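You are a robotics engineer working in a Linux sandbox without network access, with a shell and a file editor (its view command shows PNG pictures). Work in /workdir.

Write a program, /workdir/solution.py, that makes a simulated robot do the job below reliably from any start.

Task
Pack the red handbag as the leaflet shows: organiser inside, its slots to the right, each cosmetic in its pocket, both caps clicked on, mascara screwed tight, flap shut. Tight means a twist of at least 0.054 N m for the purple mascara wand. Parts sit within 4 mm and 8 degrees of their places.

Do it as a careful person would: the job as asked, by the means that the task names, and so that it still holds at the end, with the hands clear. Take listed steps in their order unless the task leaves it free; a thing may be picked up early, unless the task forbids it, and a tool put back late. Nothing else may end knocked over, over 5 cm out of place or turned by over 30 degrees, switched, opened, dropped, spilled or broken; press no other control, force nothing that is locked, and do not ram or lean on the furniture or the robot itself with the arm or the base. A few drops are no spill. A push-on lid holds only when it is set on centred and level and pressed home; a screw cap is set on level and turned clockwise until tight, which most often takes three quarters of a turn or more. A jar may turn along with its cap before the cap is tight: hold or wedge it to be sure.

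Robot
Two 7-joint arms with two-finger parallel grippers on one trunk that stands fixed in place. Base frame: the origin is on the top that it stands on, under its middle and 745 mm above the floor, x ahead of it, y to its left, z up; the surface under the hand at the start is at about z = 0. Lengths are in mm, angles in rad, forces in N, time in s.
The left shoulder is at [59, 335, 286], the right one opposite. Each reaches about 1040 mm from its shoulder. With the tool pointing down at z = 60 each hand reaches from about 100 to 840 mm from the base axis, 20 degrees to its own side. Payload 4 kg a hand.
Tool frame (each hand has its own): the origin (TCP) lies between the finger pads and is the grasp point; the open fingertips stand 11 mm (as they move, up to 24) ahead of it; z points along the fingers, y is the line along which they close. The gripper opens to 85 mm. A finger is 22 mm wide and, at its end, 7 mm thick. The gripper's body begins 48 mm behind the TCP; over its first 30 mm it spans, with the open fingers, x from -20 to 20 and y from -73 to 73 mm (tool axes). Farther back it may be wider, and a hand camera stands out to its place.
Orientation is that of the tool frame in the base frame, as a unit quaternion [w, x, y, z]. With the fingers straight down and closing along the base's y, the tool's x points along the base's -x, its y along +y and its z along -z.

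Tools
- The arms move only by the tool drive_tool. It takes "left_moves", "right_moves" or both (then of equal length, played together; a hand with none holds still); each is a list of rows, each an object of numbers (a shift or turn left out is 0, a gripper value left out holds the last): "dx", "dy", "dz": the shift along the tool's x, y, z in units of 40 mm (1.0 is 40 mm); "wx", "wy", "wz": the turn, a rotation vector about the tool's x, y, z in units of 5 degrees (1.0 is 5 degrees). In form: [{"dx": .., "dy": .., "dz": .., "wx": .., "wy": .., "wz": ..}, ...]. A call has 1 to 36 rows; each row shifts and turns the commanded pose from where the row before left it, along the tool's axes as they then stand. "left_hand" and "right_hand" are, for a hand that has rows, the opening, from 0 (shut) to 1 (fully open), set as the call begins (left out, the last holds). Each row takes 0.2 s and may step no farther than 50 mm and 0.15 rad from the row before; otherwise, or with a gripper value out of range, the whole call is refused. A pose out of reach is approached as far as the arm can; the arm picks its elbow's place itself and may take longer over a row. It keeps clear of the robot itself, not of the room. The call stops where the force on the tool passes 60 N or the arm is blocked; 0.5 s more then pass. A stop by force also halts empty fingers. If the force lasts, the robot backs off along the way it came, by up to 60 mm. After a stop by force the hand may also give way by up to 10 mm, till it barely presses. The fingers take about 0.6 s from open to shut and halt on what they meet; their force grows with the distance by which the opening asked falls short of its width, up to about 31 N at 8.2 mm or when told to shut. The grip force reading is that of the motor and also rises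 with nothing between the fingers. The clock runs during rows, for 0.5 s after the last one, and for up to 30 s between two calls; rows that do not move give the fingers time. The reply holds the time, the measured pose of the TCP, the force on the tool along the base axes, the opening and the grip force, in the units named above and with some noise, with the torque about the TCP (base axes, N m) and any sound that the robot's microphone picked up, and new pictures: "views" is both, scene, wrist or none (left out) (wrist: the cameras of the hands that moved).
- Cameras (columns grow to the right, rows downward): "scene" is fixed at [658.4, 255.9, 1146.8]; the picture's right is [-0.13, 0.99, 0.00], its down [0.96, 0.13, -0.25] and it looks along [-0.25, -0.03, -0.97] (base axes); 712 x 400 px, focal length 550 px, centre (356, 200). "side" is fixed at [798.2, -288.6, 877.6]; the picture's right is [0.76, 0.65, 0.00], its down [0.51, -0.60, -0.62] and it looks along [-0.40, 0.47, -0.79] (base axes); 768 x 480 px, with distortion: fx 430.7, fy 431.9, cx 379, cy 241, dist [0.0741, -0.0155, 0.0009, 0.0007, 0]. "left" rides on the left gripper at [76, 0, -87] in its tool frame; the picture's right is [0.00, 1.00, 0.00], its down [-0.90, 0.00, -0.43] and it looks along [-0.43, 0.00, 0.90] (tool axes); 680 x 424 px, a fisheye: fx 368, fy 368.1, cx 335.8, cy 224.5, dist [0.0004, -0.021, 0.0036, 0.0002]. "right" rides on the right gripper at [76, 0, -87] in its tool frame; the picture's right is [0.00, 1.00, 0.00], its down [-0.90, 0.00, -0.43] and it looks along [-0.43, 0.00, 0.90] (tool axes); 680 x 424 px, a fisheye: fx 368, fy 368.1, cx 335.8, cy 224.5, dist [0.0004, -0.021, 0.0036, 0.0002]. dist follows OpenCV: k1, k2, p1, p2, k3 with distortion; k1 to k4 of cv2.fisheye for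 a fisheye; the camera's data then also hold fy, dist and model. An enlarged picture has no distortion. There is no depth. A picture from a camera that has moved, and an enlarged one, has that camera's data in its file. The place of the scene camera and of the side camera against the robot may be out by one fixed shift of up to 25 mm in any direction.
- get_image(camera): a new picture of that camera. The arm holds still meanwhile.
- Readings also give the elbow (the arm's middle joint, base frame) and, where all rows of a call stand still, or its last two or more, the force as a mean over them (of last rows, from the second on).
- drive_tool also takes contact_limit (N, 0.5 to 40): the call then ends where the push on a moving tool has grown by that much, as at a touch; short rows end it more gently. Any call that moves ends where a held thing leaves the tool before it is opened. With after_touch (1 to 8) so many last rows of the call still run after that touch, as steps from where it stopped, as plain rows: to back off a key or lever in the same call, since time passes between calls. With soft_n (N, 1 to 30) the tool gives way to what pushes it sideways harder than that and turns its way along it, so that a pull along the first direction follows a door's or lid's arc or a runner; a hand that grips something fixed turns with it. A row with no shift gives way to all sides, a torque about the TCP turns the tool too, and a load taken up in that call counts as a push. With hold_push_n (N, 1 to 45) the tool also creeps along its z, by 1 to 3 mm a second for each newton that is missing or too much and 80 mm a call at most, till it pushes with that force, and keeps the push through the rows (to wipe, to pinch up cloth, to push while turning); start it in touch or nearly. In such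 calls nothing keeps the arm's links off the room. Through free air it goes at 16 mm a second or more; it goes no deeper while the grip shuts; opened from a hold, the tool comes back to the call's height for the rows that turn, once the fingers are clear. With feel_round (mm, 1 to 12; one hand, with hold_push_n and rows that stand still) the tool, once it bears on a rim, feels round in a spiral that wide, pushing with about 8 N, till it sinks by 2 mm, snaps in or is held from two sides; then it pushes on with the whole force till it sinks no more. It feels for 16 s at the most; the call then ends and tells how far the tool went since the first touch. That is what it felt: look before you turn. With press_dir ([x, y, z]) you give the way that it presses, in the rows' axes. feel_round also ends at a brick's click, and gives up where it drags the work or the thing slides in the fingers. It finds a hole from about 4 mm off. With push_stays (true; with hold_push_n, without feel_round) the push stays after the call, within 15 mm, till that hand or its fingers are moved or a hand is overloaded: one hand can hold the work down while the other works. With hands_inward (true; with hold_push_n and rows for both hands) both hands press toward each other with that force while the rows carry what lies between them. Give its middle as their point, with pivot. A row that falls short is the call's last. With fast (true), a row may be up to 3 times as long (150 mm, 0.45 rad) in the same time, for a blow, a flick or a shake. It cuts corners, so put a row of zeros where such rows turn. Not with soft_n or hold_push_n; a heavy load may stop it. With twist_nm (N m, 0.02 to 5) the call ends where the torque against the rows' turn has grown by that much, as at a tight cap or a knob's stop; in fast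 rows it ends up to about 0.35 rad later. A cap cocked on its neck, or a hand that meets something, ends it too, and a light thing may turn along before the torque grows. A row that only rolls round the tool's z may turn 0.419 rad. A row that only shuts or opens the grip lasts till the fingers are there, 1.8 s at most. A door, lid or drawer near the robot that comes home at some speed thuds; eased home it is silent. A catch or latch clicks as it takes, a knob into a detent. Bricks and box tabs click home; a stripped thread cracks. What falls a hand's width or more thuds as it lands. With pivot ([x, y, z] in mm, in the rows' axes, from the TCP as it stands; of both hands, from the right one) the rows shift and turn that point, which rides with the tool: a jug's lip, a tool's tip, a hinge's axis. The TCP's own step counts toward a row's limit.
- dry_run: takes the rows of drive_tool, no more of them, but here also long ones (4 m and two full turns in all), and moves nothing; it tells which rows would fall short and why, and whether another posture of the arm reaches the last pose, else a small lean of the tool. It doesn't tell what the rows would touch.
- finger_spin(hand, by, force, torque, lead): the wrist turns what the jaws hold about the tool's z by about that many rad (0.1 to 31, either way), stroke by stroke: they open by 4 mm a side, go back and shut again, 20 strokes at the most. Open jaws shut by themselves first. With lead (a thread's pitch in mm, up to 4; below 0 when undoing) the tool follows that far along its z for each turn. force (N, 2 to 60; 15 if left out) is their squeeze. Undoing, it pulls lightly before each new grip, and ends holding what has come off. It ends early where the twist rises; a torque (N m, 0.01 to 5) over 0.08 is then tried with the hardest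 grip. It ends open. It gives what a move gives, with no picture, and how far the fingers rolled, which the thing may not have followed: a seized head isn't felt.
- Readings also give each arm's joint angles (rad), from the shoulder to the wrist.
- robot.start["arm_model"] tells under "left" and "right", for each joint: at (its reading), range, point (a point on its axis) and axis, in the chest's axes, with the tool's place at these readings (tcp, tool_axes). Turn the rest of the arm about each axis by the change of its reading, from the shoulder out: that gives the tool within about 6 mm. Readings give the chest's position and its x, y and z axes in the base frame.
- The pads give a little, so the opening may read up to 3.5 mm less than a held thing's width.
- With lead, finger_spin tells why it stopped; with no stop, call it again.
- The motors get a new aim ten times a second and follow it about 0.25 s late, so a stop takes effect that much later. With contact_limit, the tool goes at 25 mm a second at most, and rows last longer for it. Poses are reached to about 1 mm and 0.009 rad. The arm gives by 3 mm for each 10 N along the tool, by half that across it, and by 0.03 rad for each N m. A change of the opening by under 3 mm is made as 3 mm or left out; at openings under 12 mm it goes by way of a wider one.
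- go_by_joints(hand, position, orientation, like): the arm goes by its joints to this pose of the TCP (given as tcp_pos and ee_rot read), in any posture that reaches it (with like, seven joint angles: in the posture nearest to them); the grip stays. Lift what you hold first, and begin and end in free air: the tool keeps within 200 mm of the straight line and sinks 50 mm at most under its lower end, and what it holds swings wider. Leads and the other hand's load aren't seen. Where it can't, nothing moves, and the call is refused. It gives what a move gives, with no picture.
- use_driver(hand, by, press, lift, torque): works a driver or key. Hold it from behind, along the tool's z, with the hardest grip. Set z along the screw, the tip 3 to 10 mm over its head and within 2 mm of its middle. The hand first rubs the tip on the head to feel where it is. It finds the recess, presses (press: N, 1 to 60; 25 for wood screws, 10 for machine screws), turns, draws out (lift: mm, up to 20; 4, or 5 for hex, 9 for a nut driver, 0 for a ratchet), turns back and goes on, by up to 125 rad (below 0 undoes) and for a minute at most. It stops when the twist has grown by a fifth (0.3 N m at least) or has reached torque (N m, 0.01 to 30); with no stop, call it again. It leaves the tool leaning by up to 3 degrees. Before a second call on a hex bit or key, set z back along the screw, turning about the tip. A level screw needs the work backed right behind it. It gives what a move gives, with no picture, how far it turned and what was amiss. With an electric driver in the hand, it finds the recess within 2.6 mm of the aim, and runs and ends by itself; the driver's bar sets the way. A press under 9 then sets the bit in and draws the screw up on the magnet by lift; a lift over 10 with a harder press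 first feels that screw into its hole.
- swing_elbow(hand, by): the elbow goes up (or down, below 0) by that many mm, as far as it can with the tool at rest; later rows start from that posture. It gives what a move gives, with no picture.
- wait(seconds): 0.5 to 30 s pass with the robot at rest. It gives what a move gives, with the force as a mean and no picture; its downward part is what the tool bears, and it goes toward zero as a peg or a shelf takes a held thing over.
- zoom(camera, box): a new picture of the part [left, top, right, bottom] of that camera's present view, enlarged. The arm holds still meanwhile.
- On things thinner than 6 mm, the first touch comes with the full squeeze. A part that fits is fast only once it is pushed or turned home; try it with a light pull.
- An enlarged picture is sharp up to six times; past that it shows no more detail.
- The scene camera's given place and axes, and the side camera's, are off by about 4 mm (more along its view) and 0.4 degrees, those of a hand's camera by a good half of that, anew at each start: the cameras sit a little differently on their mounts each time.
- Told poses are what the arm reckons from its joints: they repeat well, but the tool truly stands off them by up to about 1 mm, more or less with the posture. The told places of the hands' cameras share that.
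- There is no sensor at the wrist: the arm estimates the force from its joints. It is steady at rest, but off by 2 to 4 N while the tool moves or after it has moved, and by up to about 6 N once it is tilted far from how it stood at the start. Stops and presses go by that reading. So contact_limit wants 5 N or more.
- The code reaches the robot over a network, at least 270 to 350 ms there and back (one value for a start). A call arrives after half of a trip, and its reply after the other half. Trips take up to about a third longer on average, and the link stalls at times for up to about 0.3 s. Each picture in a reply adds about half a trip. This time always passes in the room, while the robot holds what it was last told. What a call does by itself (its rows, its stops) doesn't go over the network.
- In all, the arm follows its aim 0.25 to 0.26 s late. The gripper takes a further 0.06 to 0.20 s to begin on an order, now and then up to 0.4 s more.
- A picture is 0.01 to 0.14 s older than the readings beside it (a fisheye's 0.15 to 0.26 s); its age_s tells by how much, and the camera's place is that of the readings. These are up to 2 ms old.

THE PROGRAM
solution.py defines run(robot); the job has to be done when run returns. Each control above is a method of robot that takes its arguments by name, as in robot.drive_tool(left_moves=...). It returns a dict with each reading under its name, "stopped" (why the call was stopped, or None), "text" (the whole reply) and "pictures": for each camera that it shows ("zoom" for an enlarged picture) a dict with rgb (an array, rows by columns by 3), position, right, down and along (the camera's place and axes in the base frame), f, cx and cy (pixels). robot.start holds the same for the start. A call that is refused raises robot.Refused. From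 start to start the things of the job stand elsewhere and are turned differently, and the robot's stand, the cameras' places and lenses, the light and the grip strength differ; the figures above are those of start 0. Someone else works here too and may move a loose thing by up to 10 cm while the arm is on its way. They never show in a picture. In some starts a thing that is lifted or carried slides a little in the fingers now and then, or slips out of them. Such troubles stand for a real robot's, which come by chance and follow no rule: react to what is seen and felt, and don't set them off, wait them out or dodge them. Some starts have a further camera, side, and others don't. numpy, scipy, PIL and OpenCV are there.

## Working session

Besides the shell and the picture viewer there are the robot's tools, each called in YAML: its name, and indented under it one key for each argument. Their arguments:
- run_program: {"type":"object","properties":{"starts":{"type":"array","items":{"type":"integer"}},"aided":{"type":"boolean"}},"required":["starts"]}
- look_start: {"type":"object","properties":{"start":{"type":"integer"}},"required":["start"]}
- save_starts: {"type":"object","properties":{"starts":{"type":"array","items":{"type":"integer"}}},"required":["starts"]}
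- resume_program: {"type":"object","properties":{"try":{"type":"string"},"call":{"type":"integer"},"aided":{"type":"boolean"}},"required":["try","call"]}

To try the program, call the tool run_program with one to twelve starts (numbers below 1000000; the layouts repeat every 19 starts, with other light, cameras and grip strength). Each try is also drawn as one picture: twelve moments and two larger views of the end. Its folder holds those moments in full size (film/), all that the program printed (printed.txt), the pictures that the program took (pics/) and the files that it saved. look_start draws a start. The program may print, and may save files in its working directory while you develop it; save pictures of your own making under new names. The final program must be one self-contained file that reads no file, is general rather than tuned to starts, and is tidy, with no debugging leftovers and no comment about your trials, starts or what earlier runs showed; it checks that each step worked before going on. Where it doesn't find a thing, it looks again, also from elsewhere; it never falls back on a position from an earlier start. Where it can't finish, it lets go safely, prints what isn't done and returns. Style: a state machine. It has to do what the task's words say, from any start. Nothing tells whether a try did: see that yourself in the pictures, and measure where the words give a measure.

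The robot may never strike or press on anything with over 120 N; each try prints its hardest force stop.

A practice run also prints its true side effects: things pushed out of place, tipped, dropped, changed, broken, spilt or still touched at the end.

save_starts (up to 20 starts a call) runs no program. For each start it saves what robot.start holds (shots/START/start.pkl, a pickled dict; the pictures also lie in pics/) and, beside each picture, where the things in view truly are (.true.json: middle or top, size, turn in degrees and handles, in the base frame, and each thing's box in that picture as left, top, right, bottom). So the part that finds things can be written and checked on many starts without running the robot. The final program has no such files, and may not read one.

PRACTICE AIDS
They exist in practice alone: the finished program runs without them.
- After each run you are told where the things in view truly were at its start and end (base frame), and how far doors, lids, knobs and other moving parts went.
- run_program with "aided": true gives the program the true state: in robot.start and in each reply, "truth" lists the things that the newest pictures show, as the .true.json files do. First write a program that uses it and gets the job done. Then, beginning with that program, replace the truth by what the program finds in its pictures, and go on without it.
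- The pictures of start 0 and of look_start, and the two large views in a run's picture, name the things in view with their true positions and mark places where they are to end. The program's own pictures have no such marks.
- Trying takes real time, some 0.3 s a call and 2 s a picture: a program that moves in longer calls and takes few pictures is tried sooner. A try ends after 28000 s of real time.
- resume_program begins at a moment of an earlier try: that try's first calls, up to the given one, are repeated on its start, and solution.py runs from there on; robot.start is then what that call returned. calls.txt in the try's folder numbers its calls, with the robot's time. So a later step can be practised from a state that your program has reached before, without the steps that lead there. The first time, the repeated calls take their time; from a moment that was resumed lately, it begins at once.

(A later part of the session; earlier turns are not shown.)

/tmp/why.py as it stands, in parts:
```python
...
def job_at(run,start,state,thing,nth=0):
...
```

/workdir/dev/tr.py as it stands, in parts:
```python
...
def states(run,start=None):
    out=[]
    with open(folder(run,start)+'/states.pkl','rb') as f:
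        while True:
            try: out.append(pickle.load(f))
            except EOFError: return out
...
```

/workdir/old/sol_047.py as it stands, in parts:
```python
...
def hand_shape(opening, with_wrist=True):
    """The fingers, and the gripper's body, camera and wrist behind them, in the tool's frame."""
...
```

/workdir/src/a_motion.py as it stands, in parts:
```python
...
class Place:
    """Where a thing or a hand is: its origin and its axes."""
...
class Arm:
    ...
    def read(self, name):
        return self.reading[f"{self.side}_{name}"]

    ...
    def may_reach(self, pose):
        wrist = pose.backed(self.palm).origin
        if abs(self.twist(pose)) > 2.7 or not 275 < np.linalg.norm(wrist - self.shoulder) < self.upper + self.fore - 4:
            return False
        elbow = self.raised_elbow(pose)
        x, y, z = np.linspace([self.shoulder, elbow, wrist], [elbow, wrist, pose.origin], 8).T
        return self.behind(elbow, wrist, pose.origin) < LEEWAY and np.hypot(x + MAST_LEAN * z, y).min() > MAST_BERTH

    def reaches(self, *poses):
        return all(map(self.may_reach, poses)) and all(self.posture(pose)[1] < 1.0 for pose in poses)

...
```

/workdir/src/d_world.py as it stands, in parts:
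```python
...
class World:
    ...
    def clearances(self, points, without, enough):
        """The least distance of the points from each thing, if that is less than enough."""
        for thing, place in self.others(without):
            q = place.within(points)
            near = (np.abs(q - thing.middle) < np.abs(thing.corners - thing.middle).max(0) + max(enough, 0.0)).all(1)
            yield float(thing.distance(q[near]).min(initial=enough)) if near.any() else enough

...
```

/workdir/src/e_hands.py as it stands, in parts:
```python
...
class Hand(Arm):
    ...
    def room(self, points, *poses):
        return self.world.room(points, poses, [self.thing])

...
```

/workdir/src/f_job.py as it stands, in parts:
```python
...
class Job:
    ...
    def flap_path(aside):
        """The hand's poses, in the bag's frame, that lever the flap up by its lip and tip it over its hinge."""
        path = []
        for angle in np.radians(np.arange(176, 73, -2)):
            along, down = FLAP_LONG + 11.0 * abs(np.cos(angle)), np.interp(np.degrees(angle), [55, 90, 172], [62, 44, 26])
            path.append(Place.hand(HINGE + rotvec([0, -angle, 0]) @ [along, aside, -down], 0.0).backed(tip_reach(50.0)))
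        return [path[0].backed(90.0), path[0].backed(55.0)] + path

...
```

```bash
cd /workdir; cat src/c_models.py; cat /tmp/why.py
```

```text
# ---------------------------------------------------------------- the things of the job
# The bag's frame has x toward its front and y toward the right end of the leaflet's drawings.

BOARD_TOP, RIM, BAG_FLOOR = 22.0, 137.0, 28.0
HINGE, FLAP_OPEN, FLAP_LONG, FLAP_LIP = np.array([-46.0, 0.0, 140.0]), np.radians(172.0), 98.8, 66.0
DECK, POCKET_FLOOR, PLAY = 35.0, 7.0, 0.4
FACES = np.array([heading(k * np.pi / 8) for k in range(8)] + [UP])


class Solid:
    """A box with rounded upright edges, which is a cylinder when they are fully round."""

    def __init__(self, half, low, high, corner=0.0, colour=None, at=(0.0, 0.0), frame=Place(np.zeros(3))):
        self.half, self.corner, self.colour = np.array([*half, (high - low) / 2]), corner, colour
        self.place = frame @ Place([*at, (low + high) / 2])
        self.reach = np.abs(FACES) @ (self.half - [corner, corner, 0]) + corner * (FACES[:, 2] == 0)

    def distance(self, q):
        q = np.abs(self.place.within(q)) - self.half + [self.corner, self.corner, 0]
        x, y, height = q[..., 0], q[..., 1], q[..., 2]
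        side = np.hypot(np.maximum(x, 0), np.maximum(y, 0)) + np.minimum(np.maximum(x, y), 0) - self.corner
        return np.hypot(np.maximum(side, 0), np.maximum(height, 0)) + np.minimum(np.maximum(side, height), 0)

    def crossing(self, eye, rays):
        """How far along each ray it enters and leaves; infinitely far where it misses."""
        start, speed = FACES @ self.place.within(eye), rays @ (self.place.axes @ FACES.T) + 1e-12
        span = self.reach / np.abs(speed)
        enters, leaves = (-start / speed - span).max(-1), (-start / speed + span).min(-1)
        return np.where((enters < leaves) & (leaves > 0), enters, np.inf), leaves

    def skin(self, spacing):
        counts = np.maximum(2, 2 * (self.half[1::-1] - self.corner) / spacing).astype(int)
        round_ = self.corner >= self.half[:2].max()
        border = (ring([0, 0, 0], self.corner, max(12, int(5 * self.corner / spacing))) if round_
                  else oblong([0, 0, 0], *self.half[:2], self.corner, counts))[0]
        levels = np.linspace(-self.half[2], self.half[2], 2 + int(2 * self.half[2] / spacing))
        ends = [0.5 * border[::2] + z * UP for z in levels[[0, -1]]]
        return self.place.out(np.concatenate([border + z * UP for z in levels] + ends))


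def disc(radius, low, high, colour=None, at=(0.0, 0.0)):
    return Solid((radius, radius), low, high, radius, colour, at)


class Thing:
    """Something made of solids, described in its own frame with z up and its foot at the origin.

    One that can be packed has holds: where the fingertips go, the hand's turn against it and the width between the pads.
    The first is the one for packing. A tube has a hollow: the height and radius of its mouth.
    """

    holds, hollow = (), None

    def __init__(self, name, colour, solids):
        self.name, self.colour, self.solids = name, colour, solids
        corners = np.concatenate([s.place.out(s.half * (np.indices((2, 2, 2)).reshape(3, -1).T * 2 - 1)) for s in solids])
        self.corners, self.length, self.half = corners, corners[:, 2].max(), np.abs(corners[:, :2]).max(0)
        self.middle = (corners.max(0) + corners.min(0)) / 2
        self.body = max(solids, key=lambda solid: solid.half.prod())
        self.radius = float(np.linalg.norm(corners - self.middle, axis=1).max())

    def distance(self, q):
        return np.min([solid.distance(q) for solid in self.solids], 0)

    def entries(self, eye, rays):
        return np.array([solid.crossing(eye, rays)[0] for solid in self.solids])

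    @cached_property
    def skin(self):
        return np.concatenate([solid.skin(float(np.clip(solid.half.min() / 2, 4, 12))) for solid in self.solids])


class Turned(Thing):
    """A round thing, as sections (from, to, radius at from, radius at to, colour) along its axis."""

    def __init__(self, name, colour, sections, grip, turn, hollow=None):
        super().__init__(name, colour, [disc((r0 + r1) / 2, z0, z1, tint) for z0, z1, r0, r1, tint in sections])
        self.sections, self.hollow = sections, hollow
        self.holds = [(grip * UP, turn, 2 * max(min(r0, r1) for _, z1, r0, r1, _ in sections if z1 > grip))]

    def outline(self, eye):
        """The contour as seen from eye, as groups of (points, tangents, outward, colour, visible)."""
        groups, away, toward = [], max(np.hypot(eye[0], eye[1]), self.half[0] + 0.5), bearing(eye)
        for k, (z0, z1, r0, r1, colour) in enumerate(self.sections):
            share = np.linspace(0, 1, max(2, int((z1 - z0) / 2.5)) + 2)[1:-1, None]
            curves, visible = [], []
            for side in (-1, 1):
                out = heading(toward + side * np.arccos(r0 / away))
                points = (z0 + share * (z1 - z0)) * UP + r0 * out
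                curves.append((points, np.tile(UP, (len(share), 1)), np.tile(out, (len(share), 1))))
                visible.append(np.full(len(share), r0 == r1 and away > r0 + 3))
            below = self.sections[k - 1][3] if k else 0.0
            above = self.sections[k + 1][2] if k + 1 < len(self.sections) else 0.0
            for z, r, face, step in ((z0, r0, -1.0, r0 - below), (z1, r1, 1.0, r1 - above)):
                if step > 1.0:
                    points, tangents, out = ring([0, 0, z - 0.3 * face], r - 0.2, 32)
                    curves.append((points, tangents, out + face * UP))
                    visible.append(((eye - points) * out).sum(1) * (eye[2] - z) * face < 0)
            groups.append((*joined(curves), colour, np.concatenate(visible)))
        return groups


class Slab(Thing):
    """A flat box with rounded edges that stands on its side, long along its x."""

    def __init__(self, name, colour, half, length, rounding=0.0, holds=()):
        super().__init__(name, colour, [Solid(half, 0.0, length, rounding, colour)])
        self.rounding, self.holds = rounding, holds

    def outline(self, eye):
        core, curves, visible = self.solids[0].half - self.rounding, [], []
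        for k in range(3):
            along, first, second = np.roll(np.eye(3), -k, 0)
            s = np.linspace(-1, 1, int(np.clip(core[k] / 1.5, 4, 60)))[:, None] * (core[k] - 1.0)
            for a in (first, -first):
                for b in (second, -second):
                    centre = self.middle + (a + b) * core
                    out = unit(np.cross(along, eye - centre))
                    out *= np.sign(out @ (a + b))
                    curves.append((centre + self.rounding * out + s * along, np.tile(along, (len(s), 1)), np.tile(out, (len(s), 1))))
                    visible.append(np.full(len(s), min(out @ a, out @ b) > 0))
        return [(*joined(curves), self.colour, np.concatenate(visible))]


LIPSTICK = Turned("lipstick", "gold", [(0, 34, 9.5, 9.5, "gold"), (34, 56.5, 6.9, 6.9, "gold"), (56.5, 65, 5.7, 5.7, "red"),
                                       (65, 71, 5.7, 2.0, "red")], 43.0, QUARTER)
MASCARA = Turned("mascara", "purple", [(0, 62, 8.0, 8.0, "purple")], 46.0, QUARTER, hollow=(62.0, 3.5))
PERFUME = Turned("perfume", "teal", [(0, 60, 11.5, 11.5, "teal"), (60, 72, 7.6, 7.6, None), (72, 79, 6.2, 6.2, None),
                                     (79, 80, 6.2, 5.4, None)], 44.0, -QUARTER)
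SERUM = Turned("serum", "orange", [(0, 50, 14.0, 14.0, "orange"), (50, 55, 13.0, 9.0, "orange"), (55, 69, 9.5, 9.5, None),
                                   (69, 93, 6.0, 6.0, None)], 57.0, QUARTER)
LIPSTICK_CAP = Turned("lipstick cap", "gold", [(0, 42, 9.5, 9.5, "gold")], 28.0, QUARTER, hollow=(0.0, 7.0))
PERFUME_CAP = Turned("perfume cap", "teal", [(0, 26, 11.5, 11.5, "teal")], 10.0, -QUARTER, hollow=(0.0, 7.5))
WAND = Turned("mascara wand", "purple", [(0, 18, 2.6, 2.6, "black"), (18, 48, 1.6, 1.6, "black"), (48, 83, 8.0, 8.0, "purple")],
              69.0, -QUARTER)
CARTON = Slab("highlighter carton", "pink", (23.0, 8.0), 72.0, 0.5, [((0, 0, 54), 0.0, 16.0), ((0, 0, 54), QUARTER, 46.0)])
COMPACT = Slab("blusher compact", "black", (22.0, 6.0), 60.0, 3.8, [((0, -5, 47), -QUARTER, 44.0), ((0, 0, 42), 0.0, 12.0)])
BOARD = Slab("work board", None, (160.0, 380.0), BOARD_TOP)
STAND = Thing("wand stand", None, [disc(22.0, 0.0, 5.0), disc(7.0, 5.0, 54.0)])
# The room that is left to the leaflet, which leans on its stand behind the board; in the board's frame.
LEAFLET = Thing("leaflet", None, [Solid((25.0, 250.0), 0.0, 67.0 * k, at=(-165.0 - 50.0 * k, 350.0)) for k in (1, 2, 3, 4)])

POCKETS = {LIPSTICK: -96.0, MASCARA: -64.0, PERFUME: -31.0, SERUM: 33.0, CARTON: 69.0, COMPACT: 101.0}
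SEATS = {PERFUME_CAP: (PERFUME, 60.0), LIPSTICK_CAP: (LIPSTICK, 34.0), WAND: (MASCARA, 14.0)}
# The board's own places for the things, in its frame.
RESTS = {LIPSTICK: (25, -330, 10), MASCARA: (25, -260, 10), PERFUME: (25, -190, 10), LIPSTICK_CAP: (105, -330, 10),
         WAND: (105, -260, 28), PERFUME_CAP: (105, -190, 22), SERUM: (70, 200, 22), CARTON: (-40, 220, 10),
         COMPACT: (-40, 300, 10), STAND: (105, -260, 22)}


class Organiser(Thing):
    holds = [((0, 0, 72), 0.0, 8.0), ((0, 0, 76), QUARTER, 38.0)] + [((0, y, 12), QUARTER, 66.0) for y in (-45, 45, -85, 85)]

    def __init__(self):
        super().__init__("organiser", "beige", [Solid((33.0, 116.0), 0.0, DECK, 16.5, "beige"),
                                                Solid((19.0, 4.0), DECK, 100.0, colour="beige")])
        self.border = oblong([0, 0, DECK], 33.0, 116.0, 16.5, (30, 12))
        self.mouths = joined([oblong([0, y, DECK], *(thing.half + 0.5), counts=(5, 12)) if isinstance(thing, Slab)
                              else ring([0, y, DECK], thing.half[0] + PLAY) for thing, y in POCKETS.items()])

    def outline(self, eye):
        facing_away = ((self.border[0] - eye) * self.border[2]).sum(1) > 0
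        return [(*self.mouths, "black", np.ones(len(self.mouths[0]), bool)), (*self.border, None, facing_away)]


class Bag(Thing):
    """The hollow bag, with its flap turned open by this angle."""

    def __init__(self, flap):
        hinge = Place(HINGE, rotvec([0, -flap, 0]))
        super().__init__("handbag", "red", [Solid((44.2, 123.6), BOARD_TOP, RIM, 28.0, "red"),
                                            Solid((FLAP_LONG / 2, 127.0), -2.5, 2.5, 0.0, "red", (FLAP_LONG / 2, 0), hinge),
                                            Solid((2.5, 127.0), -FLAP_LIP, 0.0, 0.0, "red", (FLAP_LONG - 2.5, 0), hinge)])
        self.inside = Solid((41.2, 120.6), BAG_FLOOR, 2000.0, 25.0)
        self.rim = oblong([0, 0, RIM - 0.7], 44.2, 123.6, 28.0, (36, 16))

    def distance(self, q):
        shell = np.maximum(self.solids[0].distance(q), -self.inside.distance(q))
        return np.min([shell] + [solid.distance(q) for solid in self.solids[1:]], 0)

    def entries(self, eye, rays):
        found, (enters, leaves) = super().entries(eye, rays), self.inside.crossing(eye, rays)
        found[0] = np.where((enters <= found[0]) & (found[0] < leaves), leaves, found[0])
        return found

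    def outline(self, eye):
        points, _, outward = self.rim
        return [(*self.rim, "red", (((points - eye) * outward).sum(1) > 0) & (points[:, 0] > -30))]


@lru_cache(maxsize=None)
def hand_shape(opening, with_wrist=True):
    """The fingers, and the gripper's body, camera and wrist behind them, in the tool's frame."""
    tip, half, solids = tip_reach(opening), opening / 2, []
    for side in (-1, 1):
        for wide, inner, outer, near, far in ((11, half, half + 7, 0, 6.5), (11, half, half + 13.3, 6.5, 40),
                                              (14, half, half + 32, 40, 52), (16, half / 2, half + 44, 52, 72)):
            solids.append(Solid((wide, (outer - inner) / 2), tip - far, tip - near, colour="robot",
                                at=(0, side * (inner + outer) / 2)))
    if with_wrist:
        solids += [Solid((21, 67 + opening / 12), -90, -47), disc(43, -170, -84), disc(51, -360, -166),
                   Solid((17, 24), -134, -78, at=(-45, 0)), Solid((25, 26), -124, -75, at=(81, 0)),
                   Solid((27, 50), -179, -120, at=(63, 0))]
    return Thing("hand", None, solids)


ORGANISER, BAG, SHUT_BAG = Organiser(), Bag(FLAP_OPEN), Bag(0.0)
import sys,time; sys.path.insert(0,'/workdir/dev')
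exec(open('/workdir/dev/tr.py').read())
def job_at(run,start,state,thing,nth=0):
    first=pickle.load(open(folder(run,start)+'/start.pkl','rb'))
    class R:
        start=first
        class Refused(Exception): pass
    d=[x for x in states(run,start) if x['state']==state and x['thing']==thing][nth]
    J=Job(R())
    for n,(o,a) in d['places'].items():
        if n in ALL: J.places[ALL[n]]=Place(o,a)
    J.face(J.places[BAG]); J.packed=[ALL[n] for n in d['packed']]
    return J
def text(g): return None if g is None else '%s cost %.2f tcp %s axis %s open %.0f out %d landing %s'%(g.hand.side,g.cost,g.pose.origin.round(),g.pose.axis.round(2),g.opening,len(g.way_out),show(g.thing,g.landing))
if __name__=='__main__':
    J=job_at(int(sys.argv[1]),int(sys.argv[2]),'grasp',sys.argv[3]); th=ALL[sys.argv[3]]; pl=J.places[th]; P=J.planner; W=J.world
    for g in lying_grasps(th,pl):
      for h in J.hands:
        pose,hover=g.pose,g.pose.backed(70); skin=hand_shape(round(g.width+8)).skin
        if W.room(skin,[pose],[th],2.)<-3: continue
        if not h.may_reach(pose) and h is J.hands[0]: continue
        wrist=pose.backed(h.palm).origin
        print(h.side[0],'%.2f'%g.cost,pose.origin.round(),pose.axis.round(2),'may',h.may_reach(pose),h.may_reach(hover),h.may_reach(hover.raised_to(195)),'behind %.0f mast %.0f'%(h.behind(h.raised_elbow(pose),wrist),np.hypot(*np.linspace(h.shoulder, hover.backed(h.palm).origin, 12).T[:2]).min()),'room %.1f %.1f'%(W.room(skin,[pose],[th],9.),W.room(skin,[pose.backed(8),hover,hover.shifted(170*UP)],[th],9.)),'ok',P.work_out(g,h,th,pl,99),'%.2f'%g.cost)
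```

```bash
cd /workdir; cat src/d_world.py
```

```text
# ---------------------------------------------------------------- what is known of the table

FLAT, ON_SIDE, ABOUT_TURN = rotvec([QUARTER, 0, 0]), rotvec([0, QUARTER, 0]), Place.level(np.zeros(3), np.pi)


def upright(place):
    return bool(place.axis[2] > 0.9)


def lying(place):
    return bool(abs(place.axis[2]) < 0.5)


def postures(thing):
    """The axes that the thing can have when it rests on a level top, in a list for each side that it can rest on."""
    turns = [about_z(angle) for angle in np.radians(np.arange(0, 360, 20))]
    if isinstance(thing, Turned):
        return [[np.eye(3)], [turn @ FLAT for turn in turns]]
    if isinstance(thing, Slab):
        return [[turn @ tilt for turn in turns[:9]] for tilt in (np.eye(3), FLAT, ON_SIDE)]
    return [turns]


def unexplained(colour, theirs):
    """Where a colour that is seen can't be that of the known things there, which have these colours."""
    return (theirs != colour) & (theirs != "robot") & (theirs != LOOKALIKES.get(colour, colour))


class Patch:
    """The part of a view round a point, as a grid of rays, against which places of a thing are tried."""

    def __init__(self, world, view, thing, centre, radius):
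        self.thing, self.eye = thing, view.eye
        sight = unit(centre - self.eye)
        across = unit(np.cross(sight, view.told_axes[1]))
        steps = np.linspace(-radius, radius, int(np.clip(radius, 44, 64)))
        points = centre + (steps[:, None, None] * across + steps[None, :, None] * np.cross(sight, across)).reshape(-1, 3)
        pixels = view.project(points)
        self.rays, self.cell = unit(points - self.eye), (steps[1] - steps[0]) ** 2
        self.colours = sorted({solid.colour for solid in thing.solids} & {thing.colour, "red"})
        self.depth, theirs = world.depth(self.eye, self.rays, [thing], view.screens)
        shown = view.shows(pixels, 1) & (sight @ view.told_axes[2] > 0.3)
        self.depth[~shown] = 0.0
        self.seen = np.array([view.coloured(colour, pixels) & shown for colour in self.colours])
        self.unexplained = self.seen & np.array([unexplained(colour, theirs) for colour in self.colours])
        self.blobs = cv2.connectedComponents(self.unexplained.any(0).reshape(len(steps), -1).astype(np.uint8))[1].ravel()

    def compare(self, place):
        """The rays that should show the thing's colours if it were there, and those that do in the blobs that it meets."""
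        entries = self.thing.entries(place.within(self.eye), self.rays @ place.axes)
        front = entries.min(0) < self.depth
        tints = np.array([str(solid.colour) for solid in self.thing.solids])[entries.argmin(0)]
        met = np.isin(self.blobs, self.blobs[front]) if self.blobs[front].any() else True
        return np.array([front & (tints == colour) for colour in self.colours]), self.seen & front | self.unexplained & met

    def overlap(self, place):
        """The areas, in square mm, where picture and model agree and where either has the colours."""
        expected, seen = self.compare(place)
        return np.array([(expected & seen).sum(), (expected | seen).sum() * expected.any()]) * self.cell

    def aligned(self, place, limit):
        """The place, shifted on the level by at most limit so that its colour is centred on what is seen."""
        expected, seen = (rays[self.colours.index(self.thing.colour)] for rays in self.compare(place))
        if not expected.any() or not seen.any():
            return place
        here, there = self.rays[expected].mean(0), self.rays[seen].mean(0)
        shift = (place.out(self.thing.middle)[2] - self.eye[2]) * (there / there[2] - here / here[2])
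        return place.shifted(shift * min(1.0, limit / (np.linalg.norm(shift) + 1e-9)))


class World:
    """The places of the things that have been found."""

    def __init__(self, shoulders):
        posts = [disc(55.0, 0.0, 70.0, "robot"), disc(35.0, 0.0, 900.0, "robot")]
        for x, y, z in shoulders:
            posts += [disc(54.0, 0.0, z, "robot", (x, y)), disc(68.0, z - 70.0, z + 400.0, "robot", (x, y))]
        self.trunk = Thing("robot", None, posts)
        self.places = {self.trunk: Place(np.zeros(3))}

    def others(self, without):
        return [(thing, place) for thing, place in self.places.items() if thing not in without]

    def inside_board(self, p):
        """How far the point lies within the board's edge."""
        return float((BOARD.half - np.abs(self.places[BOARD].within(p)[:2])).min()) if BOARD in self.places else -100.0

    def in_bag(self, p):
        return BAG in self.places and bool(BAG.inside.distance(at_height(self.places[BAG].within(p), RIM)) < 0)

    def supports(self, thing, p, slack):
        """The heights of the tops that the thing may rest on within slack of this point."""
        if isinstance(thing, Bag):
            return [0.0]
        inside = self.inside_board(p)
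        heights = [BOARD_TOP] * int(inside > -slack) + [0.0] * int(inside < slack)
        if self.in_bag(p):
            lined = thing is not ORGANISER and ORGANISER in self.places and self.in_bag(self.places[ORGANISER].origin)
            heights.append(BAG_FLOOR + DECK * lined)
        return heights

    @staticmethod
    def resting(thing, axes, p, height):
        """The place of the thing with these axes, on a top of this height, with its middle over p."""
        low = 0.0 if isinstance(thing, Bag) else (thing.corners @ axes.T)[:, 2].min()
        return Place(at_height(p - axes @ thing.middle, height - low), axes)

    def clearances(self, points, without, enough):
        """The least distance of the points from each thing, if that is less than enough."""
        for thing, place in self.others(without):
            q = place.within(points)
            near = (np.abs(q - thing.middle) < np.abs(thing.corners - thing.middle).max(0) + max(enough, 0.0)).all(1)
            yield float(thing.distance(q[near]).min(initial=enough)) if near.any() else enough

    def room(self, points, corners, without=(), enough=30.0):
        """The least of these, the table counted in, for points that ride along straight lines through the corners."""
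        for pose in [*corners[:1], *between(corners, 14.0)]:
            moved = pose.out(points)
            enough = min(moved[:, 2].min(), *self.clearances(moved, without, enough))
            if enough < 0.0:
                break
        return enough

    def depth(self, eye, rays, without=(), screens=()):
        """How far along each ray the nearest thing is, and its colour."""
        nearest, colours = np.full(len(rays), np.inf), np.full(len(rays), None)
        for thing, place in [*self.others(without), *screens]:
            line = place.out(thing.middle) - eye
            near = np.flatnonzero(line @ line - (rays @ line) ** 2 < thing.radius**2)
            if len(near):
                entries = thing.entries(place.within(eye), rays[near] @ place.axes)
                closer = entries.min(0) < nearest[near]
                nearest[near[closer]] = entries.min(0)[closer]
                colours[near[closer]] = np.array([solid.colour for solid in thing.solids], object)[entries.argmin(0)[closer]]
        return nearest, colours

    def visible(self, eye, points, without=(), screens=()):
        return self.depth(eye, unit(points - eye), without, screens)[0] > np.linalg.norm(points - eye, axis=1) - 1.5

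    def balance(self, view):
        """Learn the camera's grey from the board, once that is in view."""
        if BOARD in self.places and not view.camera.balanced:
            points = self.places[BOARD].out(np.mgrid[-150:151:10, -370:371:10, BOARD_TOP:BOARD_TOP + 1].reshape(3, -1).T)
            pixels = view.project(points)
            keep = view.shows(pixels) & self.visible(view.eye, points, (), view.screens)
            if keep.sum() > 100:
                view.camera.grey = np.median(view.sample(view.rgb, pixels[keep, None])[:, 0], 0)
                view.camera.balanced = True

    def outline(self, thing, place, view, hide):
        """The thing's contour in the base frame; with hide, less what it or anything else hides."""
        groups, eye = [], place.within(view.eye)
        for points, tangents, outward, colour, visible in thing.outline(eye):
            if hide and visible.any():
                beside = points + 0.8 * outward
                own = thing.entries(eye, unit(beside - eye)).min(0) > np.linalg.norm(beside - eye, axis=1) - 1.5
                both_sides = place.out(np.concatenate([beside, points - 2.0 * outward]))
                visible = visible & own & self.visible(view.eye, both_sides, [thing], view.screens).reshape(2, -1).all(0)
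            groups.append((place.out(points), tangents @ place.axes.T, outward @ place.axes.T, colour, visible))
        return groups

    def fit(self, views, thing, guess, frame, spread, reaches=(4.0, 2.0, 1.0, 0.6), mount_spread=None):
        """Refine a place by the edges; spread is how far it may shift along and turn about the frame's axes.

        Gives the place and the share of its outline that was found.
        """
        free, inner = np.flatnonzero(spread), frame.inverse() @ guess

        def moved(values):
            change = np.zeros(6)
            change[free] = values
            return frame.nudged(change) @ inner

        values, share = fit_edges(views, lambda v, view, hide: self.outline(thing, moved(v), view, hide),
                                  np.zeros(len(free)), np.array(spread, float)[free], reaches, mount_spread)
        return moved(values), share

    def refit(self, views, thing, guess, reaches=(4.0, 2.0, 1.0, 0.6), mount_spread=None):
        """The same for a thing that rests on a level top."""
        turn = 0.0 if isinstance(thing, Turned) and not lying(guess) else reaches[0] / thing.radius
        spread = [reaches[0], reaches[0], 0, 0, 0, turn]
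        return self.fit(views, thing, guess, Place(guess.out(thing.middle)), spread, reaches, mount_spread)

    def hollowness(self, view, thing, place):
        """By what share the middle of the end that faces the camera is darker than its rim, and which end that is."""
        end = thing.length * (place.within(view.eye)[2] > thing.middle[2])
        bore, outer = thing.hollow[1], thing.half[0]
        rim, middle = (np.concatenate([ring([0, 0, end], radius, 24)[0] for radius in radii])
                       for radii in ([(bore + outer) / 2], [0.25 * bore, 0.5 * bore, 0.7 * bore]))
        levels = []
        for points in (place.out(rim), place.out(middle)):
            pixels = view.project(points)
            keep = view.shows(pixels) & self.visible(view.eye, points, [thing], view.screens)
            if keep.mean() < 0.4:
                return None, end
            levels.append(np.median(view.sample(view.rgb, pixels[keep, None]).sum(-1)))
        return 1.0 - levels[1] / levels[0], end

    def evidence(self, view, thing, place):
        """How many points of the thing's outline are found in the view, less a part of those that are not."""
        place, share = self.refit([view], thing, place)
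        groups = self.outline(thing, place, view, True)
        return (share - 0.3) * sum((visible & view.shows(view.project(points))).sum() for points, *_, visible in groups)

    def oriented(self, views, thing, place):
        """The thing's place, turned end for end if its pockets, its opening or its neck are seen at the other end."""
        if thing is ORGANISER:
            return max((place, place @ ABOUT_TURN),
                       key=lambda way: sum(self.refit([view], thing, way, (8.0, 4.0, 2.5, 1.2))[1] for view in views))
        if not (thing.hollow or isinstance(thing, Turned) and lying(place)):
            return place
        other, vote = place @ Place(2 * thing.body.place.origin, rotvec([0, np.pi, 0])), 0.0
        if not self.fits_in(thing, other):
            return place
        for view in views:
            if thing.hollow:
                darker, end = self.hollowness(view, thing, self.refit([view], thing, place)[0])
                vote += 0.0 if darker is None else (darker - 0.15) * (1 if end == thing.hollow[0] else -1)
            else:
                vote += self.evidence(view, thing, place) - self.evidence(view, thing, other)
        return other if vote < 0 else place

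    def fits_in(self, thing, place):
        """Whether the thing can be there without reaching far into the board or the bag."""
        return all(other.distance(self.places[other].within(place.out(thing.skin))).min() > -5.0
                   for other in (BOARD, BAG) if other in self.places and thing is not BAG)

    def patches(self, views, thing, place, margin=22.0):
        return [Patch(self, view, thing, place.out(thing.middle), thing.radius + margin) for view in views]

    @staticmethod
    def agreement(patches, place, slack=3.0):
        """How well the colours bear this place out, from 0 to 1; each view may be off by slack."""
        shared, either = sum(patch.overlap(patch.aligned(place, slack)) for patch in patches)
        return shared / max(either, 1.0) * min(1.0, shared / 120.0)

    def borne_out(self, views, thing, place, slack=3.0):
        return self.agreement(self.patches(views, thing, place), place, slack)

    def centred(self, view, thing, place):
        """The place, shifted by a little onto the thing's colour."""
        return self.patches([view], thing, place)[0].aligned(place, 12.0)

    def blobs(self, view, thing):
        """The points, at the height of the thing's middle, of patches of its colour that nothing known explains."""
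        mask = cv2.morphologyEx(view.coloured(thing.colour).astype(np.uint8), cv2.MORPH_CLOSE, np.ones((3, 3)))
        count, labels, stats, _ = cv2.connectedComponentsWithStats(mask)
        found = []
        for k in np.flatnonzero(stats[1:, 4] >= 12) + 1:
            pixels = np.argwhere(labels == k)[::1 + stats[k, 4] // 400, ::-1].astype(float)
            new = unexplained(thing.colour, self.depth(view.eye, view.rays(pixels), [thing], view.screens)[1])
            if new.mean() > 0.3:
                point = view.on_level(pixels[new].mean(0), thing.middle[2])
                area = stats[k, 4] * new.mean() * (np.linalg.norm(point - view.eye) / view.focal[0]) ** 2
                if 0.04 < area / thing.radius**2 < 8.0 and 50 < np.linalg.norm(point[:2]) < 950 and point[0] > -50:
                    found.append((area, point))
        return [point for _, point in sorted(found, key=lambda blob: -blob[0])[:4]]

    def candidates(self, view, thing, point):
        """The likeliest places of the thing for the blob at this point."""
        patch, trials = Patch(self, view, thing, point, thing.radius + 30.0), []

        def trial(axes, p, height):
            place = self.resting(thing, axes, p, height)
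            for _ in range(2):
                place = patch.aligned(place, 60.0)
            return self.agreement([patch], place, 0.0), height, place

        for height, turns in product(self.supports(thing, point, 40.0), postures(thing)):
            found = sorted((trial(axes, point, height) for axes in turns), key=lambda t: -t[0])
            trials += [entry for entry in found[:2 if isinstance(thing, Slab) else 3] if entry[0] > 0.25]
        for best in trials:
            for angle in (0.12, 0.06, 0.03) * (lying(best[2]) or not isinstance(thing, Turned)):
                _, height, place = best
                turned = [trial(about_z(a) @ place.axes, place.out(thing.middle), height) for a in (-angle, angle)]
                best = max([best] + turned, key=lambda t: t[0])
            if best[1] in self.supports(thing, best[2].out(thing.middle), 4.0) and self.fits_in(thing, best[2]):
                yield best[2]
                if thing is ORGANISER:
                    yield best[2] @ ABOUT_TURN

    def search(self, views, thing, likely=(), newest=2):
        """The place that best explains the views, and how well it does.

        The likely places are tried, and all that fit a patch of the thing's colour in the newest views.
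        """
        best = (None, 0.0)
        for view in views[-newest:]:
            guesses = [(place, None) for point in self.blobs(view, thing) for place in self.candidates(view, thing, point)]
            guesses += [(guess, place) for place in likely for guess in (place, self.centred(view, thing, place))]
            slack = 3.5 if view.camera.mount.any() else 10.0
            for place, home in guesses:
                place, share = self.refit([view], thing, place, (4.0 + thing.radius / 30, 2.5, 1.2))
                bonus = 0.08 - 0.04 * max(0.0, apart(place.origin, home.origin) - slack) if home else 0.0
                remote = max(0.0, -self.inside_board(place.origin) - 150.0) / 800.0
                score = 0.75 * self.borne_out(views, thing, place) + 0.25 * share + bonus - remote
                best = max(best, (place, score), key=lambda entry: entry[1])
        return best
```

```bash
cd /workdir; cat src/a_motion.py
```

```text
"""Packs the handbag as its leaflet shows. Lengths are in mm, angles in rad, forces in N."""
from contextlib import suppress
from enum import Enum
from functools import cached_property, lru_cache
from itertools import product

import cv2
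import numpy as np
from scipy.optimize import least_squares
from scipy.spatial.transform import Rotation

UP = np.array([0.0, 0.0, 1.0])
QUARTER = np.pi / 2


class Trouble(Exception):
    """A step did not work; the state machine decides whether to try it again."""


class Refusal(Trouble):
    """The robot refused a call, so nothing has moved."""


# ---------------------------------------------------------------- geometry

def rotvec(v):
    return cv2.Rodrigues(np.asarray(v, float))[0]


def unrot(matrix):
    return Rotation.from_matrix(matrix).as_rotvec()


def about_z(angle):
    c, s = np.cos(angle), np.sin(angle)
    return np.array([[c, -s, 0.0], [s, c, 0.0], [0.0, 0.0, 1.0]])


def wrap(angle):
    return (angle + np.pi) % (2 * np.pi) - np.pi


def unit(v):
    v = np.asarray(v, float)
    return v / (np.linalg.norm(v, axis=-1, keepdims=True) + 1e-12)


def at_height(p, z):
    return np.array([p[0], p[1], z], float)


def heading(angle):
    return np.array([np.cos(angle), np.sin(angle), 0.0])


def bearing(v):
    return float(np.arctan2(v[1], v[0]))


def apart(p, q):
    return float(np.hypot(p[0] - q[0], p[1] - q[1]))


class Place:
    """Where a thing or a hand is: its origin and its axes."""

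    def __init__(self, origin, axes=np.eye(3)):
        self.origin, self.axes = np.array(origin, float), np.array(axes, float)

    @classmethod
    def level(cls, p, yaw):
        return cls(p, about_z(yaw))

    @classmethod
    def hand(cls, p, psi, lean=0.0):
        """Fingers down, camera on the side psi; a positive lean swings the fingertips toward the camera."""
        return cls(p, about_z(psi) @ np.diag([1.0, -1.0, -1.0]) @ rotvec([0.0, lean, 0.0]))

    @property
    def yaw(self):
        return bearing(self.axes[:, 0])

    @property
    def psi(self):
        return bearing([-self.axes[1, 1], self.axes[0, 1]])

    @property
    def axis(self):
        return self.axes[:, 2]

    def out(self, q):
        return np.asarray(q, float) @ self.axes.T + self.origin

    def within(self, p):
        return (np.asarray(p, float) - self.origin) @ self.axes

    def shifted(self, by):
        return Place(self.origin + by, self.axes)

    def raised_to(self, z):
        return Place(at_height(self.origin, z), self.axes)

    def backed(self, by):
        return Place(self.origin - by * self.axis, self.axes)

    def nudged(self, change):
        """Shifted, and turned about its origin, by amounts along its own axes."""
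        return Place(self.out(change[:3]), self.axes @ rotvec(change[3:]))

    def __matmul__(self, inner):
        return Place(self.out(inner.origin), self.axes @ inner.axes)

    def inverse(self):
        return Place(self.within(np.zeros(3)), self.axes.T)


def between(corners, step=45.0):
    """Poses, a row apart, along the straight lines from the first of the corners through the others."""
    poses = []
    for start, goal in zip(corners, corners[1:]):
        way = start.inverse() @ goal
        turn = unrot(way.axes)
        count = int(np.ceil(max(np.linalg.norm(way.origin) / step, np.linalg.norm(turn) / min(0.145, 0.012 * step + 0.02), 1)))
        poses += [start.nudged(np.r_[way.origin, turn] * (k + 1) / count) for k in range(count)]
    return poses


def tip_reach(opening):
    """How far the fingertips stand ahead of the TCP at this opening."""
    return float(np.interp(opening, [0, 20, 40, 60, 85], [24.2, 23.8, 22.0, 18.6, 11.0]))


# ---------------------------------------------------------------- arms

# The room behind the robot is not seen. So far behind its shoulder a joint may rest, may pass, and may ever come.
LEEWAY, LEEWAY_PASSING, LEEWAY_UTMOST = 110.0, 140.0, 170.0
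# How the mast in the robot's middle leans back, and how far the arm has to stay from it.
MAST_LEAN, MAST_BERTH = 0.1, 95.0


class Arm:
    """One arm, moved to poses in the base frame."""

    def __init__(self, robot, side):
        self.robot, self.side = robot, side
        self.reading, self.sounds = robot.start, []
        model = robot.start["arm_model"][side]
        chest = np.array(robot.start["chest position"], float)
        self.zero = np.array(model["at"])
        self.limits = np.array(model["range"])
        self.points = np.array(model["point"]) + chest
        self.axes = unit(model["axis"])
        self.tool = Place(np.array(model["tcp"]) + chest, np.array(model["tool_axes"]).T)
        self.shoulder, self.front = self.points[1], heading(0.0)
        self.upper, self.fore, self.palm = np.linalg.norm(np.diff([*self.points[1::2], self.tool.origin], axis=0), axis=1)
        self.sign = 1.0 if side == "right" else -1.0

    def read(self, name):
        return self.reading[f"{self.side}_{name}"]

    @property
    def pose(self):
        w, x, y, z = self.read("ee_rot")
        return Place(self.read("tcp_pos"), Rotation.from_quat([x, y, z, w]).as_matrix())

    @property
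    def opening(self):
        return self.read("opening")

    @property
    def lift(self):
        """The upward force on the tool."""
        return self.read("contact_force")[2]

    def heard(self, *sounds):
        """Whether one of these was heard since the sounds were last cleared."""
        return any(sound in line for sound in sounds for line in self.sounds)

    def ask(self, name, **arguments):
        try:
            reply = getattr(self.robot, name)(**arguments)
        except self.robot.Refused as refusal:
            raise Refusal(f"{name} was refused: {refusal}") from refusal
        self.sounds += [line for line in reply["text"].splitlines() if "heard" in line]
        return reply

    def call(self, name, **arguments):
        self.reading = self.ask(name, **arguments)

    def forward(self, joints):
        """The tool's place, and the joints' points and axes, at these joint angles."""
        turn, shift, points, axes = np.eye(3), np.zeros(3), [], []
        for point, axis, angle in zip(self.points, self.axes, joints - self.zero):
            points.append(turn @ point + shift)
            axes.append(turn @ axis)
            turn = turn @ rotvec(axis * angle)
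            shift = points[-1] - turn @ point
        return Place(shift, turn) @ self.tool, np.array(points), np.array(axes)

    def slopes(self, joints, pose):
        """How the tool shifts and turns with each joint, and the shift and turn by which it misses the pose."""
        tool, points, axes = self.forward(joints)
        shifts = np.cross(axes, tool.origin - points)
        return np.r_[shifts.T, axes.T], np.r_[tool.origin - pose.origin, unrot(tool.axes @ pose.axes.T)]

    def radial(self, p):
        return bearing(p - self.shoulder)

    def twist(self, pose):
        """The wrist's roll at this pose: zero with the camera facing away from the shoulder."""
        return wrap(pose.psi - self.radial(pose.origin))

    def posture(self, pose, roll=None):
        """Joint angles with the elbow up for this pose, the last near roll if given, and by how much they miss it."""
        low, high = self.limits[:, 0] + 0.1, self.limits[:, 1] - 0.1
        radial = self.radial(pose.backed(self.palm).origin)
        roll = self.sign * wrap(pose.psi - radial) if roll is None else roll
        seed = np.clip([self.sign * radial, 0.5, 0, 1.7, 0, 0.9, roll], low + 1e-3, high - 1e-3)
        scale, weights = np.repeat([1.0, 300.0], 3), np.array([0.1, 0.1, 1.0, 0.1, 0.2, 0.1, 0.05])
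        fit = least_squares(lambda joints: np.r_[scale * self.slopes(joints, pose)[1], weights * (joints - seed)], seed,
                            lambda joints: np.r_[scale[:, None] * self.slopes(joints, pose)[0], np.diag(weights)],
                            bounds=(low, high), max_nfev=30)
        return fit.x, float(np.linalg.norm(fit.fun[:6]))

    def raised_elbow(self, pose):
        """Where the elbow is when it is as high as this pose lets it be."""
        line = pose.backed(self.palm).origin - self.shoulder
        span, way = np.linalg.norm(line), unit(line)
        along = min(self.upper, (span**2 + self.upper**2 - self.fore**2) / (2 * span))
        return self.shoulder + along * way + np.sqrt(self.upper**2 - along**2) * unit(UP - way[2] * way)

    def behind(self, *points):
        return float(((self.shoulder - np.array(points)) @ self.front).max())

    def may_reach(self, pose):
        wrist = pose.backed(self.palm).origin
        if abs(self.twist(pose)) > 2.7 or not 275 < np.linalg.norm(wrist - self.shoulder) < self.upper + self.fore - 4:
            return False
        elbow = self.raised_elbow(pose)
        x, y, z = np.linspace([self.shoulder, elbow, wrist], [elbow, wrist, pose.origin], 8).T
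        return self.behind(elbow, wrist, pose.origin) < LEEWAY and np.hypot(x + MAST_LEAN * z, y).min() > MAST_BERTH

    def reaches(self, *poses):
        return all(map(self.may_reach, poses)) and all(self.posture(pose)[1] < 1.0 for pose in poses)

    def jump(self, pose):
        """Go by the joints, through free air, into the elbow-up posture."""
        x, y, z, w = Rotation.from_matrix(pose.axes).as_quat()
        self.call("go_by_joints", hand=self.side, position=pose.origin.tolist(), orientation=[w, x, y, z],
                  like=self.posture(pose)[0].tolist())

    def foresee(self, poses):
        """On the way through the poses: whether the elbow swings too far back, and whether the arm is strained at all."""
        joints, back, cramped = np.array(self.read("joint angles")), -np.inf, False
        scale = np.repeat([0.001, 1.0], 3)
        for pose in poses:
            for _ in range(3):
                slopes, miss = self.slopes(joints, pose)
                slopes = scale[:, None] * slopes
                joints = joints - slopes.T @ np.linalg.solve(slopes @ slopes.T + 1e-4 * np.eye(6), scale * miss)
            elbow = self.forward(joints)[1][3]
            if self.behind(elbow) > self.behind(self.read("elbow")) + 5.0:
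                back = max(back, self.behind(elbow))
            cramped |= elbow[2] < self.shoulder[2] or (np.abs(joints) > self.limits[:, 1] + 0.02)[3:].any()
        return back > LEEWAY_UTMOST, back > LEEWAY_PASSING or cramped

    def sag(self):
        """How far the elbow is from where it is highest."""
        return float(np.linalg.norm(self.raised_elbow(self.pose) - self.read("elbow")))

    def raise_elbow(self, slack=40.0):
        if self.sag() > slack:
            self.call("swing_elbow", hand=self.side, by=300.0)

    def prepare(self, poses):
        """Raise the elbow if the way through the poses calls for it; gives what is then foreseen."""
        if not self.foresee(poses)[1]:
            return False, False
        self.raise_elbow()
        return self.foresee(poses)

    def swing(self, start, goal):
        """Poses between these two, through which the joints move evenly."""
        first, last = self.posture(start, self.read("joint angles")[6])[0], self.posture(goal)[0]
        count = int(np.ceil(np.abs(last - first).max() / 0.27))
        return [self.forward(joints)[0] for joints in np.linspace(first, last, count + 1)[1:-1]]

    def drive(self, rows, opening=None, **options):
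        """Play rows of (shift, turn) in the tool's axes; tell whether none was stopped."""
        moves = [dict(zip(("dx", "dy", "dz", "wx", "wy", "wz"), (np.array(row) / ([40] * 3 + [np.radians(5)] * 3)).tolist()))
                 for row in rows]
        if opening is not None:
            options[f"{self.side}_hand"] = float(np.clip(opening / 85.0, 0.0, 1.0))
        for first in range(0, len(moves), 36):
            self.call("drive_tool", **{f"{self.side}_moves": moves[first:first + 36]}, **options)
            if self.reading["stopped"]:
                return False
        return True

    def follow(self, poses, rest=1, **options):
        """Pass through these poses, a row each, and stand still for some more rows; tell whether the last was reached."""
        if self.prepare(poses)[0]:
            raise Trouble(f"the {self.side} elbow has no room")
        steps = [a.inverse() @ b for a, b in zip([self.pose] + poses, poses)]
        rows = [np.r_[step.origin, unrot(step.axes)] for step in steps] + [np.zeros(6)] * rest
        return self.drive(rows, **options) and self.off(poses[-1]) < 8.0

    def go(self, *goals, step=45.0, **options):
        """The same along straight lines through the goals, with a row of rest at each corner."""
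        corners = [self.pose] + [goal for goal in goals for _ in range(2)]
        return self.follow(between(corners[:-1], step), **options)

    def off(self, goal):
        """How far the hand is from the goal, counting 100 mm for each rad."""
        miss = goal.inverse() @ self.pose
        return float(np.linalg.norm(np.r_[miss.origin, 100 * unrot(miss.axes)]))

    def grip(self, opening):
        """Set the jaws and give the opening they came to."""
        self.drive([np.zeros(6)], opening)
        return self.opening
```

```bash
cd /workdir; cat > /tmp/flap.py <<'EOF'
import sys; 
exec(open('/tmp/why.py').read().split("if __name__")[0])
run,start=int(sys.argv[1]),int(sys.argv[2])
S=states(run,start)
d=[x for x in S if x['state']=='shut'][0]
J=job_at(run,start,'shut',d['thing'])
bag=J.places[BAG]; print('bag',bag.origin.round(),np.degrees(bag.yaw).round(),[h.side for h in J.hands])
for h in J.hands:
  for aside in (0,-70,70,-100,100):
    path=J.flap_path(aside)
    P=[bag@p for p in path]
    skin=hand_shape(50).skin
    rooms={t.name:round(min(min(J.world.clearances(p.out(skin),[o for o in J.places if o is not t],60.)) for p in P[:3]),1) for t in (J.world.trunk,LEAFLET)}
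    print(h.side,aside,'may',[int(h.may_reach(p)) for p in P[::9]+P[2:3]],'reach',h.reaches(*(P[::9]+P[2:3])),rooms,P[2].origin.round(), round(J.world.room(skin,P[:3],[BAG]),1))
EOF
python3 /tmp/flap.py 55 3; cat runs/055_start3/printed.txt | tail -20; cat dev/tr.py | head -60
```

```text
bag [343. 328.   0.] -4.0 ['left', 'right']
left 0 may [0, 0, 0, 1, 1, 1, 0] reach False {'robot': -0.4, 'leaflet': 60.0} [190. 338. 194.] -0.4
left -70 may [0, 1, 1, 1, 1, 1, 0] reach False {'robot': 10.4, 'leaflet': 60.0} [185. 269. 194.] 10.4
left 70 may [0, 1, 1, 1, 1, 1, 0] reach False {'robot': 24.6, 'leaflet': 60.0} [194. 408. 194.] 24.6
left -100 may [0, 1, 1, 1, 1, 1, 0] reach False {'robot': 28.8, 'leaflet': 60.0} [183. 239. 194.] 28.8
left 100 may [1, 1, 1, 1, 1, 1, 1] reach True {'robot': 45.9, 'leaflet': 60.0} [196. 438. 194.] 30.0
right 0 may [0, 1, 0, 0, 0, 0, 1] reach False {'robot': -0.4, 'leaflet': 60.0} [190. 338. 194.] -0.4
right -70 may [1, 1, 1, 1, 1, 1, 1] reach True {'robot': 10.4, 'leaflet': 60.0} [185. 269. 194.] 10.4
right 70 may [0, 0, 0, 0, 0, 0, 0] reach False {'robot': 24.6, 'leaflet': 60.0} [194. 408. 194.] 24.6
right -100 may [1, 1, 1, 1, 1, 1, 1] reach True {'robot': 28.8, 'leaflet': 60.0} [183. 239. 194.] 28.8
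right 100 may [0, 0, 0, 0, 0, 0, 0] reach False {'robot': 45.9, 'leaflet': 60.0} [196. 438. 194.] 30.0
CHAOS mascara wand
insert: the mascara wand slipped
CHAOS blusher compact
insert: the blusher compact slipped
set_down: go_by_joints was refused: it found no way there; nothing moved
set_down: go_by_joints was refused: it found no way there; nothing moved
set_down: go_by_joints was refused: it found no way there; nothing moved
CHAOS highlighter carton
insert: the highlighter carton slipped
CHAOS serum
insert: the serum slipped
shut: no hand can get behind the flap
latch: the flap is not down
shut: no hand can get behind the flap
latch: the flap is not down
shut: no hand can get behind the flap
latch: the flap is not down
shut: no hand can get behind the flap
latch: the flap is not down
Not done: flap.
import sys; sys.path.insert(0,'/workdir/dev')
from dv import *
exec(source(*globals().get('PARTS','abcdef')))
rad=np.radians
NAMES={LIPSTICK:'gold lipstick',MASCARA:'purple mascara',PERFUME:'teal perfume spray',SERUM:'orange serum bottle',LIPSTICK_CAP:'gold lipstick cap',PERFUME_CAP:'teal perfume cap',WAND:'purple mascara wand',CARTON:'pink highlighter carton',COMPACT:'black blusher compact',ORGANISER:'beige organiser',BAG:'red handbag',BOARD:'white work board',STAND:'steel wand stand'}
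def true_places(T):
    P={}
    for th,n in NAMES.items():
        t=T.get(n)
        if t and t['tilt']<30: P[th]=Place.level([*t['centre'][:2],0 if th is BAG else t['foot_top_z'][0]],rad(t['yaw']-90))
    return P
def tool_of(p):
    r=p['reading']; c=p['cam']; w,x,y,z=r[c+'_ee_rot']
    return Place(r[c+'_tcp_pos'],Rotation.from_quat([x,y,z,w]).as_matrix())
def view_of(p,cam): return View(p,cam,[(hand_shape(round(p['reading'][p['cam']+'_opening']),False),tool_of(p))])
def show(th,pl): return 'None' if pl is None else '%s %s %s'%(th.name,pl.out(th.middle).round(1),('LY %.0f'%np.degrees(bearing(pl.axis)) if lying(pl) else round(np.degrees(pl.yaw),1)))
def states(run,start=None):
    out=[]
    with open(folder(run,start)+'/states.pkl','rb') as f:
        while True:
            try: out.append(pickle.load(f))
            except EOFError: return out
ALL={t.name:t for t in [*NAMES,LEAFLET]}
def world_of(d):
    W=World([np.array([59,335,286.]),np.array([59,-335,286.])])
    for n,(o,a) in d['places'].items():
        if n in ALL: W.places[ALL[n]]=Place(o,a)
    return W
def cam_of(d,p):
    c=Camera(p); c.mount,c.grey,c.balanced,_=d['cams'][p['cam']]; return c
```

```bash
cd /workdir; cat > /tmp/bags.py <<'EOF'
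import sys,glob,os
exec(open('/tmp/why.py').read().split("if __name__")[0])
out={}
for f in sorted(glob.glob('/workdir/runs/0[345]*_start*/states.pkl')):
    n=os.path.basename(os.path.dirname(f)); run=int(n[:3]); start=int(n.split('start')[1])
    try: S=states(run,start)
    except Exception as e: continue
    for d in S:
        if d['state']=='choose' and 'handbag' in d['places']:
            o,a=d['places']['handbag']; out[start]=(run,o,np.degrees(Place(o,a).yaw)); break
for s in sorted(out,key=lambda s:(s%19,s)): print(s%19,s,out[s][0],out[s][1].round(),round(out[s][2]))
pickle.dump(out,open('/tmp/bags.pkl','wb'))
EOF
python3 /tmp/bags.py | awk '{printf "%s | ", $0; if(NR%3==0)print ""}'
```

```text
0 0 30 [355. 295.   0.] 0 | 0 38 36 [357. 293.   0.] 0 | 0 76 45 [357. 294.   0.] 0 | 
0 95 46 [356. 294.   0.] 0 | 0 114 53 [357. 294.   0.] 0 | 1 1 48 [375. 306.   0.] -1 | 
1 77 45 [375. 302.   0.] -1 | 1 96 55 [376. 305.   0.] -2 | 1 115 53 [374. 303.   0.] -1 | 
2 2 48 [366. 316.   0.] 1 | 2 78 45 [367. 315.   0.] 0 | 2 97 46 [365. 313.   0.] 1 | 
2 116 53 [366. 316.   0.] 1 | 3 3 55 [347. 328.   0.] -2 | 3 79 45 [347. 327.   0.] -2 | 
3 117 53 [346. 327.   0.] -2 | 4 4 55 [345. 329.   0.] -2 | 4 42 36 [344. 329.   0.] -2 | 
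4 61 37 [345. 327.   0.] -2 | 4 80 45 [346. 326.   0.] -2 | 4 118 53 [344. 329.   0.] -2 | 
5 5 31 [369. 299.   0.] 1 | 5 43 37 [369. 297.   0.] 1 | 5 81 45 [368. 297.   0.] 1 | 
5 100 47 [369. 298.   0.] 2 | 5 119 53 [369. 297.   0.] 1 | 6 6 34 [348. 313.   0.] -4 | 
6 82 46 [347. 310.   0.] -4 | 6 101 47 [347. 314.   0.] -4 | 6 120 53 [348. 311.   0.] -4 | 
7 7 34 [354. 301.   0.] -2 | 7 45 37 [355. 302.   0.] -2 | 7 83 45 [356. 300.   0.] -2 | 
7 102 47 [356. 302.   0.] -3 | 7 121 53 [355. 299.   0.] -2 | 8 27 36 [345. 312.   0.] -4 | 
8 46 37 [344. 310.   0.] -4 | 8 84 45 [344. 307.   0.] -4 | 8 103 49 [345. 310.   0.] -4 | 
8 122 53 [345. 308.   0.] -4 | 9 9 30 [314. 308.   0.] -2 | 9 47 36 [314. 303.   0.] -1 | 
9 66 37 [312. 307.   0.] -2 | 9 85 45 [315. 306.   0.] -1 | 9 104 47 [315. 306.   0.] -2 | 
10 10 32 [438. 192.   0.] -46 | 10 48 41 [439. 192.   0.] -46 | 10 86 45 [436. 189.   0.] -46 | 
10 105 49 [439. 190.   0.] -46 | 11 49 36 [340. 305.   0.] -4 | 11 87 46 [340. 304.   0.] -4 | 
11 106 47 [339. 301.   0.] -4 | 12 12 32 [362. 292.   0.] 0 | 12 88 46 [360. 292.   0.] 0 | 
12 107 47 [362. 291.   0.] 0 | 13 13 32 [362. 293.   0.] 0 | 13 70 41 [361. 288.   0.] 0 | 
13 89 46 [361. 291.   0.] 0 | 13 108 47 [360. 290.   0.] 0 | 14 33 36 [377. 331.   0.] -1 | 
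14 71 41 [377. 330.   0.] -1 | 14 90 46 [377. 328.   0.] -1 | 14 109 55 [375. 328.   0.] -1 | 
15 15 34 [316. 308.   0.] 2 | 15 34 37 [315. 307.   0.] 2 | 15 72 41 [317. 308.   0.] 2 | 
15 91 46 [316. 308.   0.] 2 | 15 110 47 [315. 306.   0.] 2 | 16 35 41 [357. 291.   0.] -1 | 
16 73 41 [355. 294.   0.] -1 | 16 92 46 [357. 290.   0.] -1 | 16 111 53 [355. 291.   0.] -1 | 
17 36 37 [349. 286.   0.] -1 | 17 74 41 [348. 288.   0.] -1 | 17 93 46 [348. 289.   0.] 0 | 
17 112 53 [350. 287.   0.] 0 | 18 18 34 [362. 292.   0.] 0 | 18 56 41 [362. 290.   0.] 0 | 
18 75 45 [361. 289.   0.] 0 | 18 94 46 [361. 290.   0.] 0 | 18 113 55 [361. 290.   0.] 0 | 
18 132 55 [361. 292.   0.] 0 | 
```

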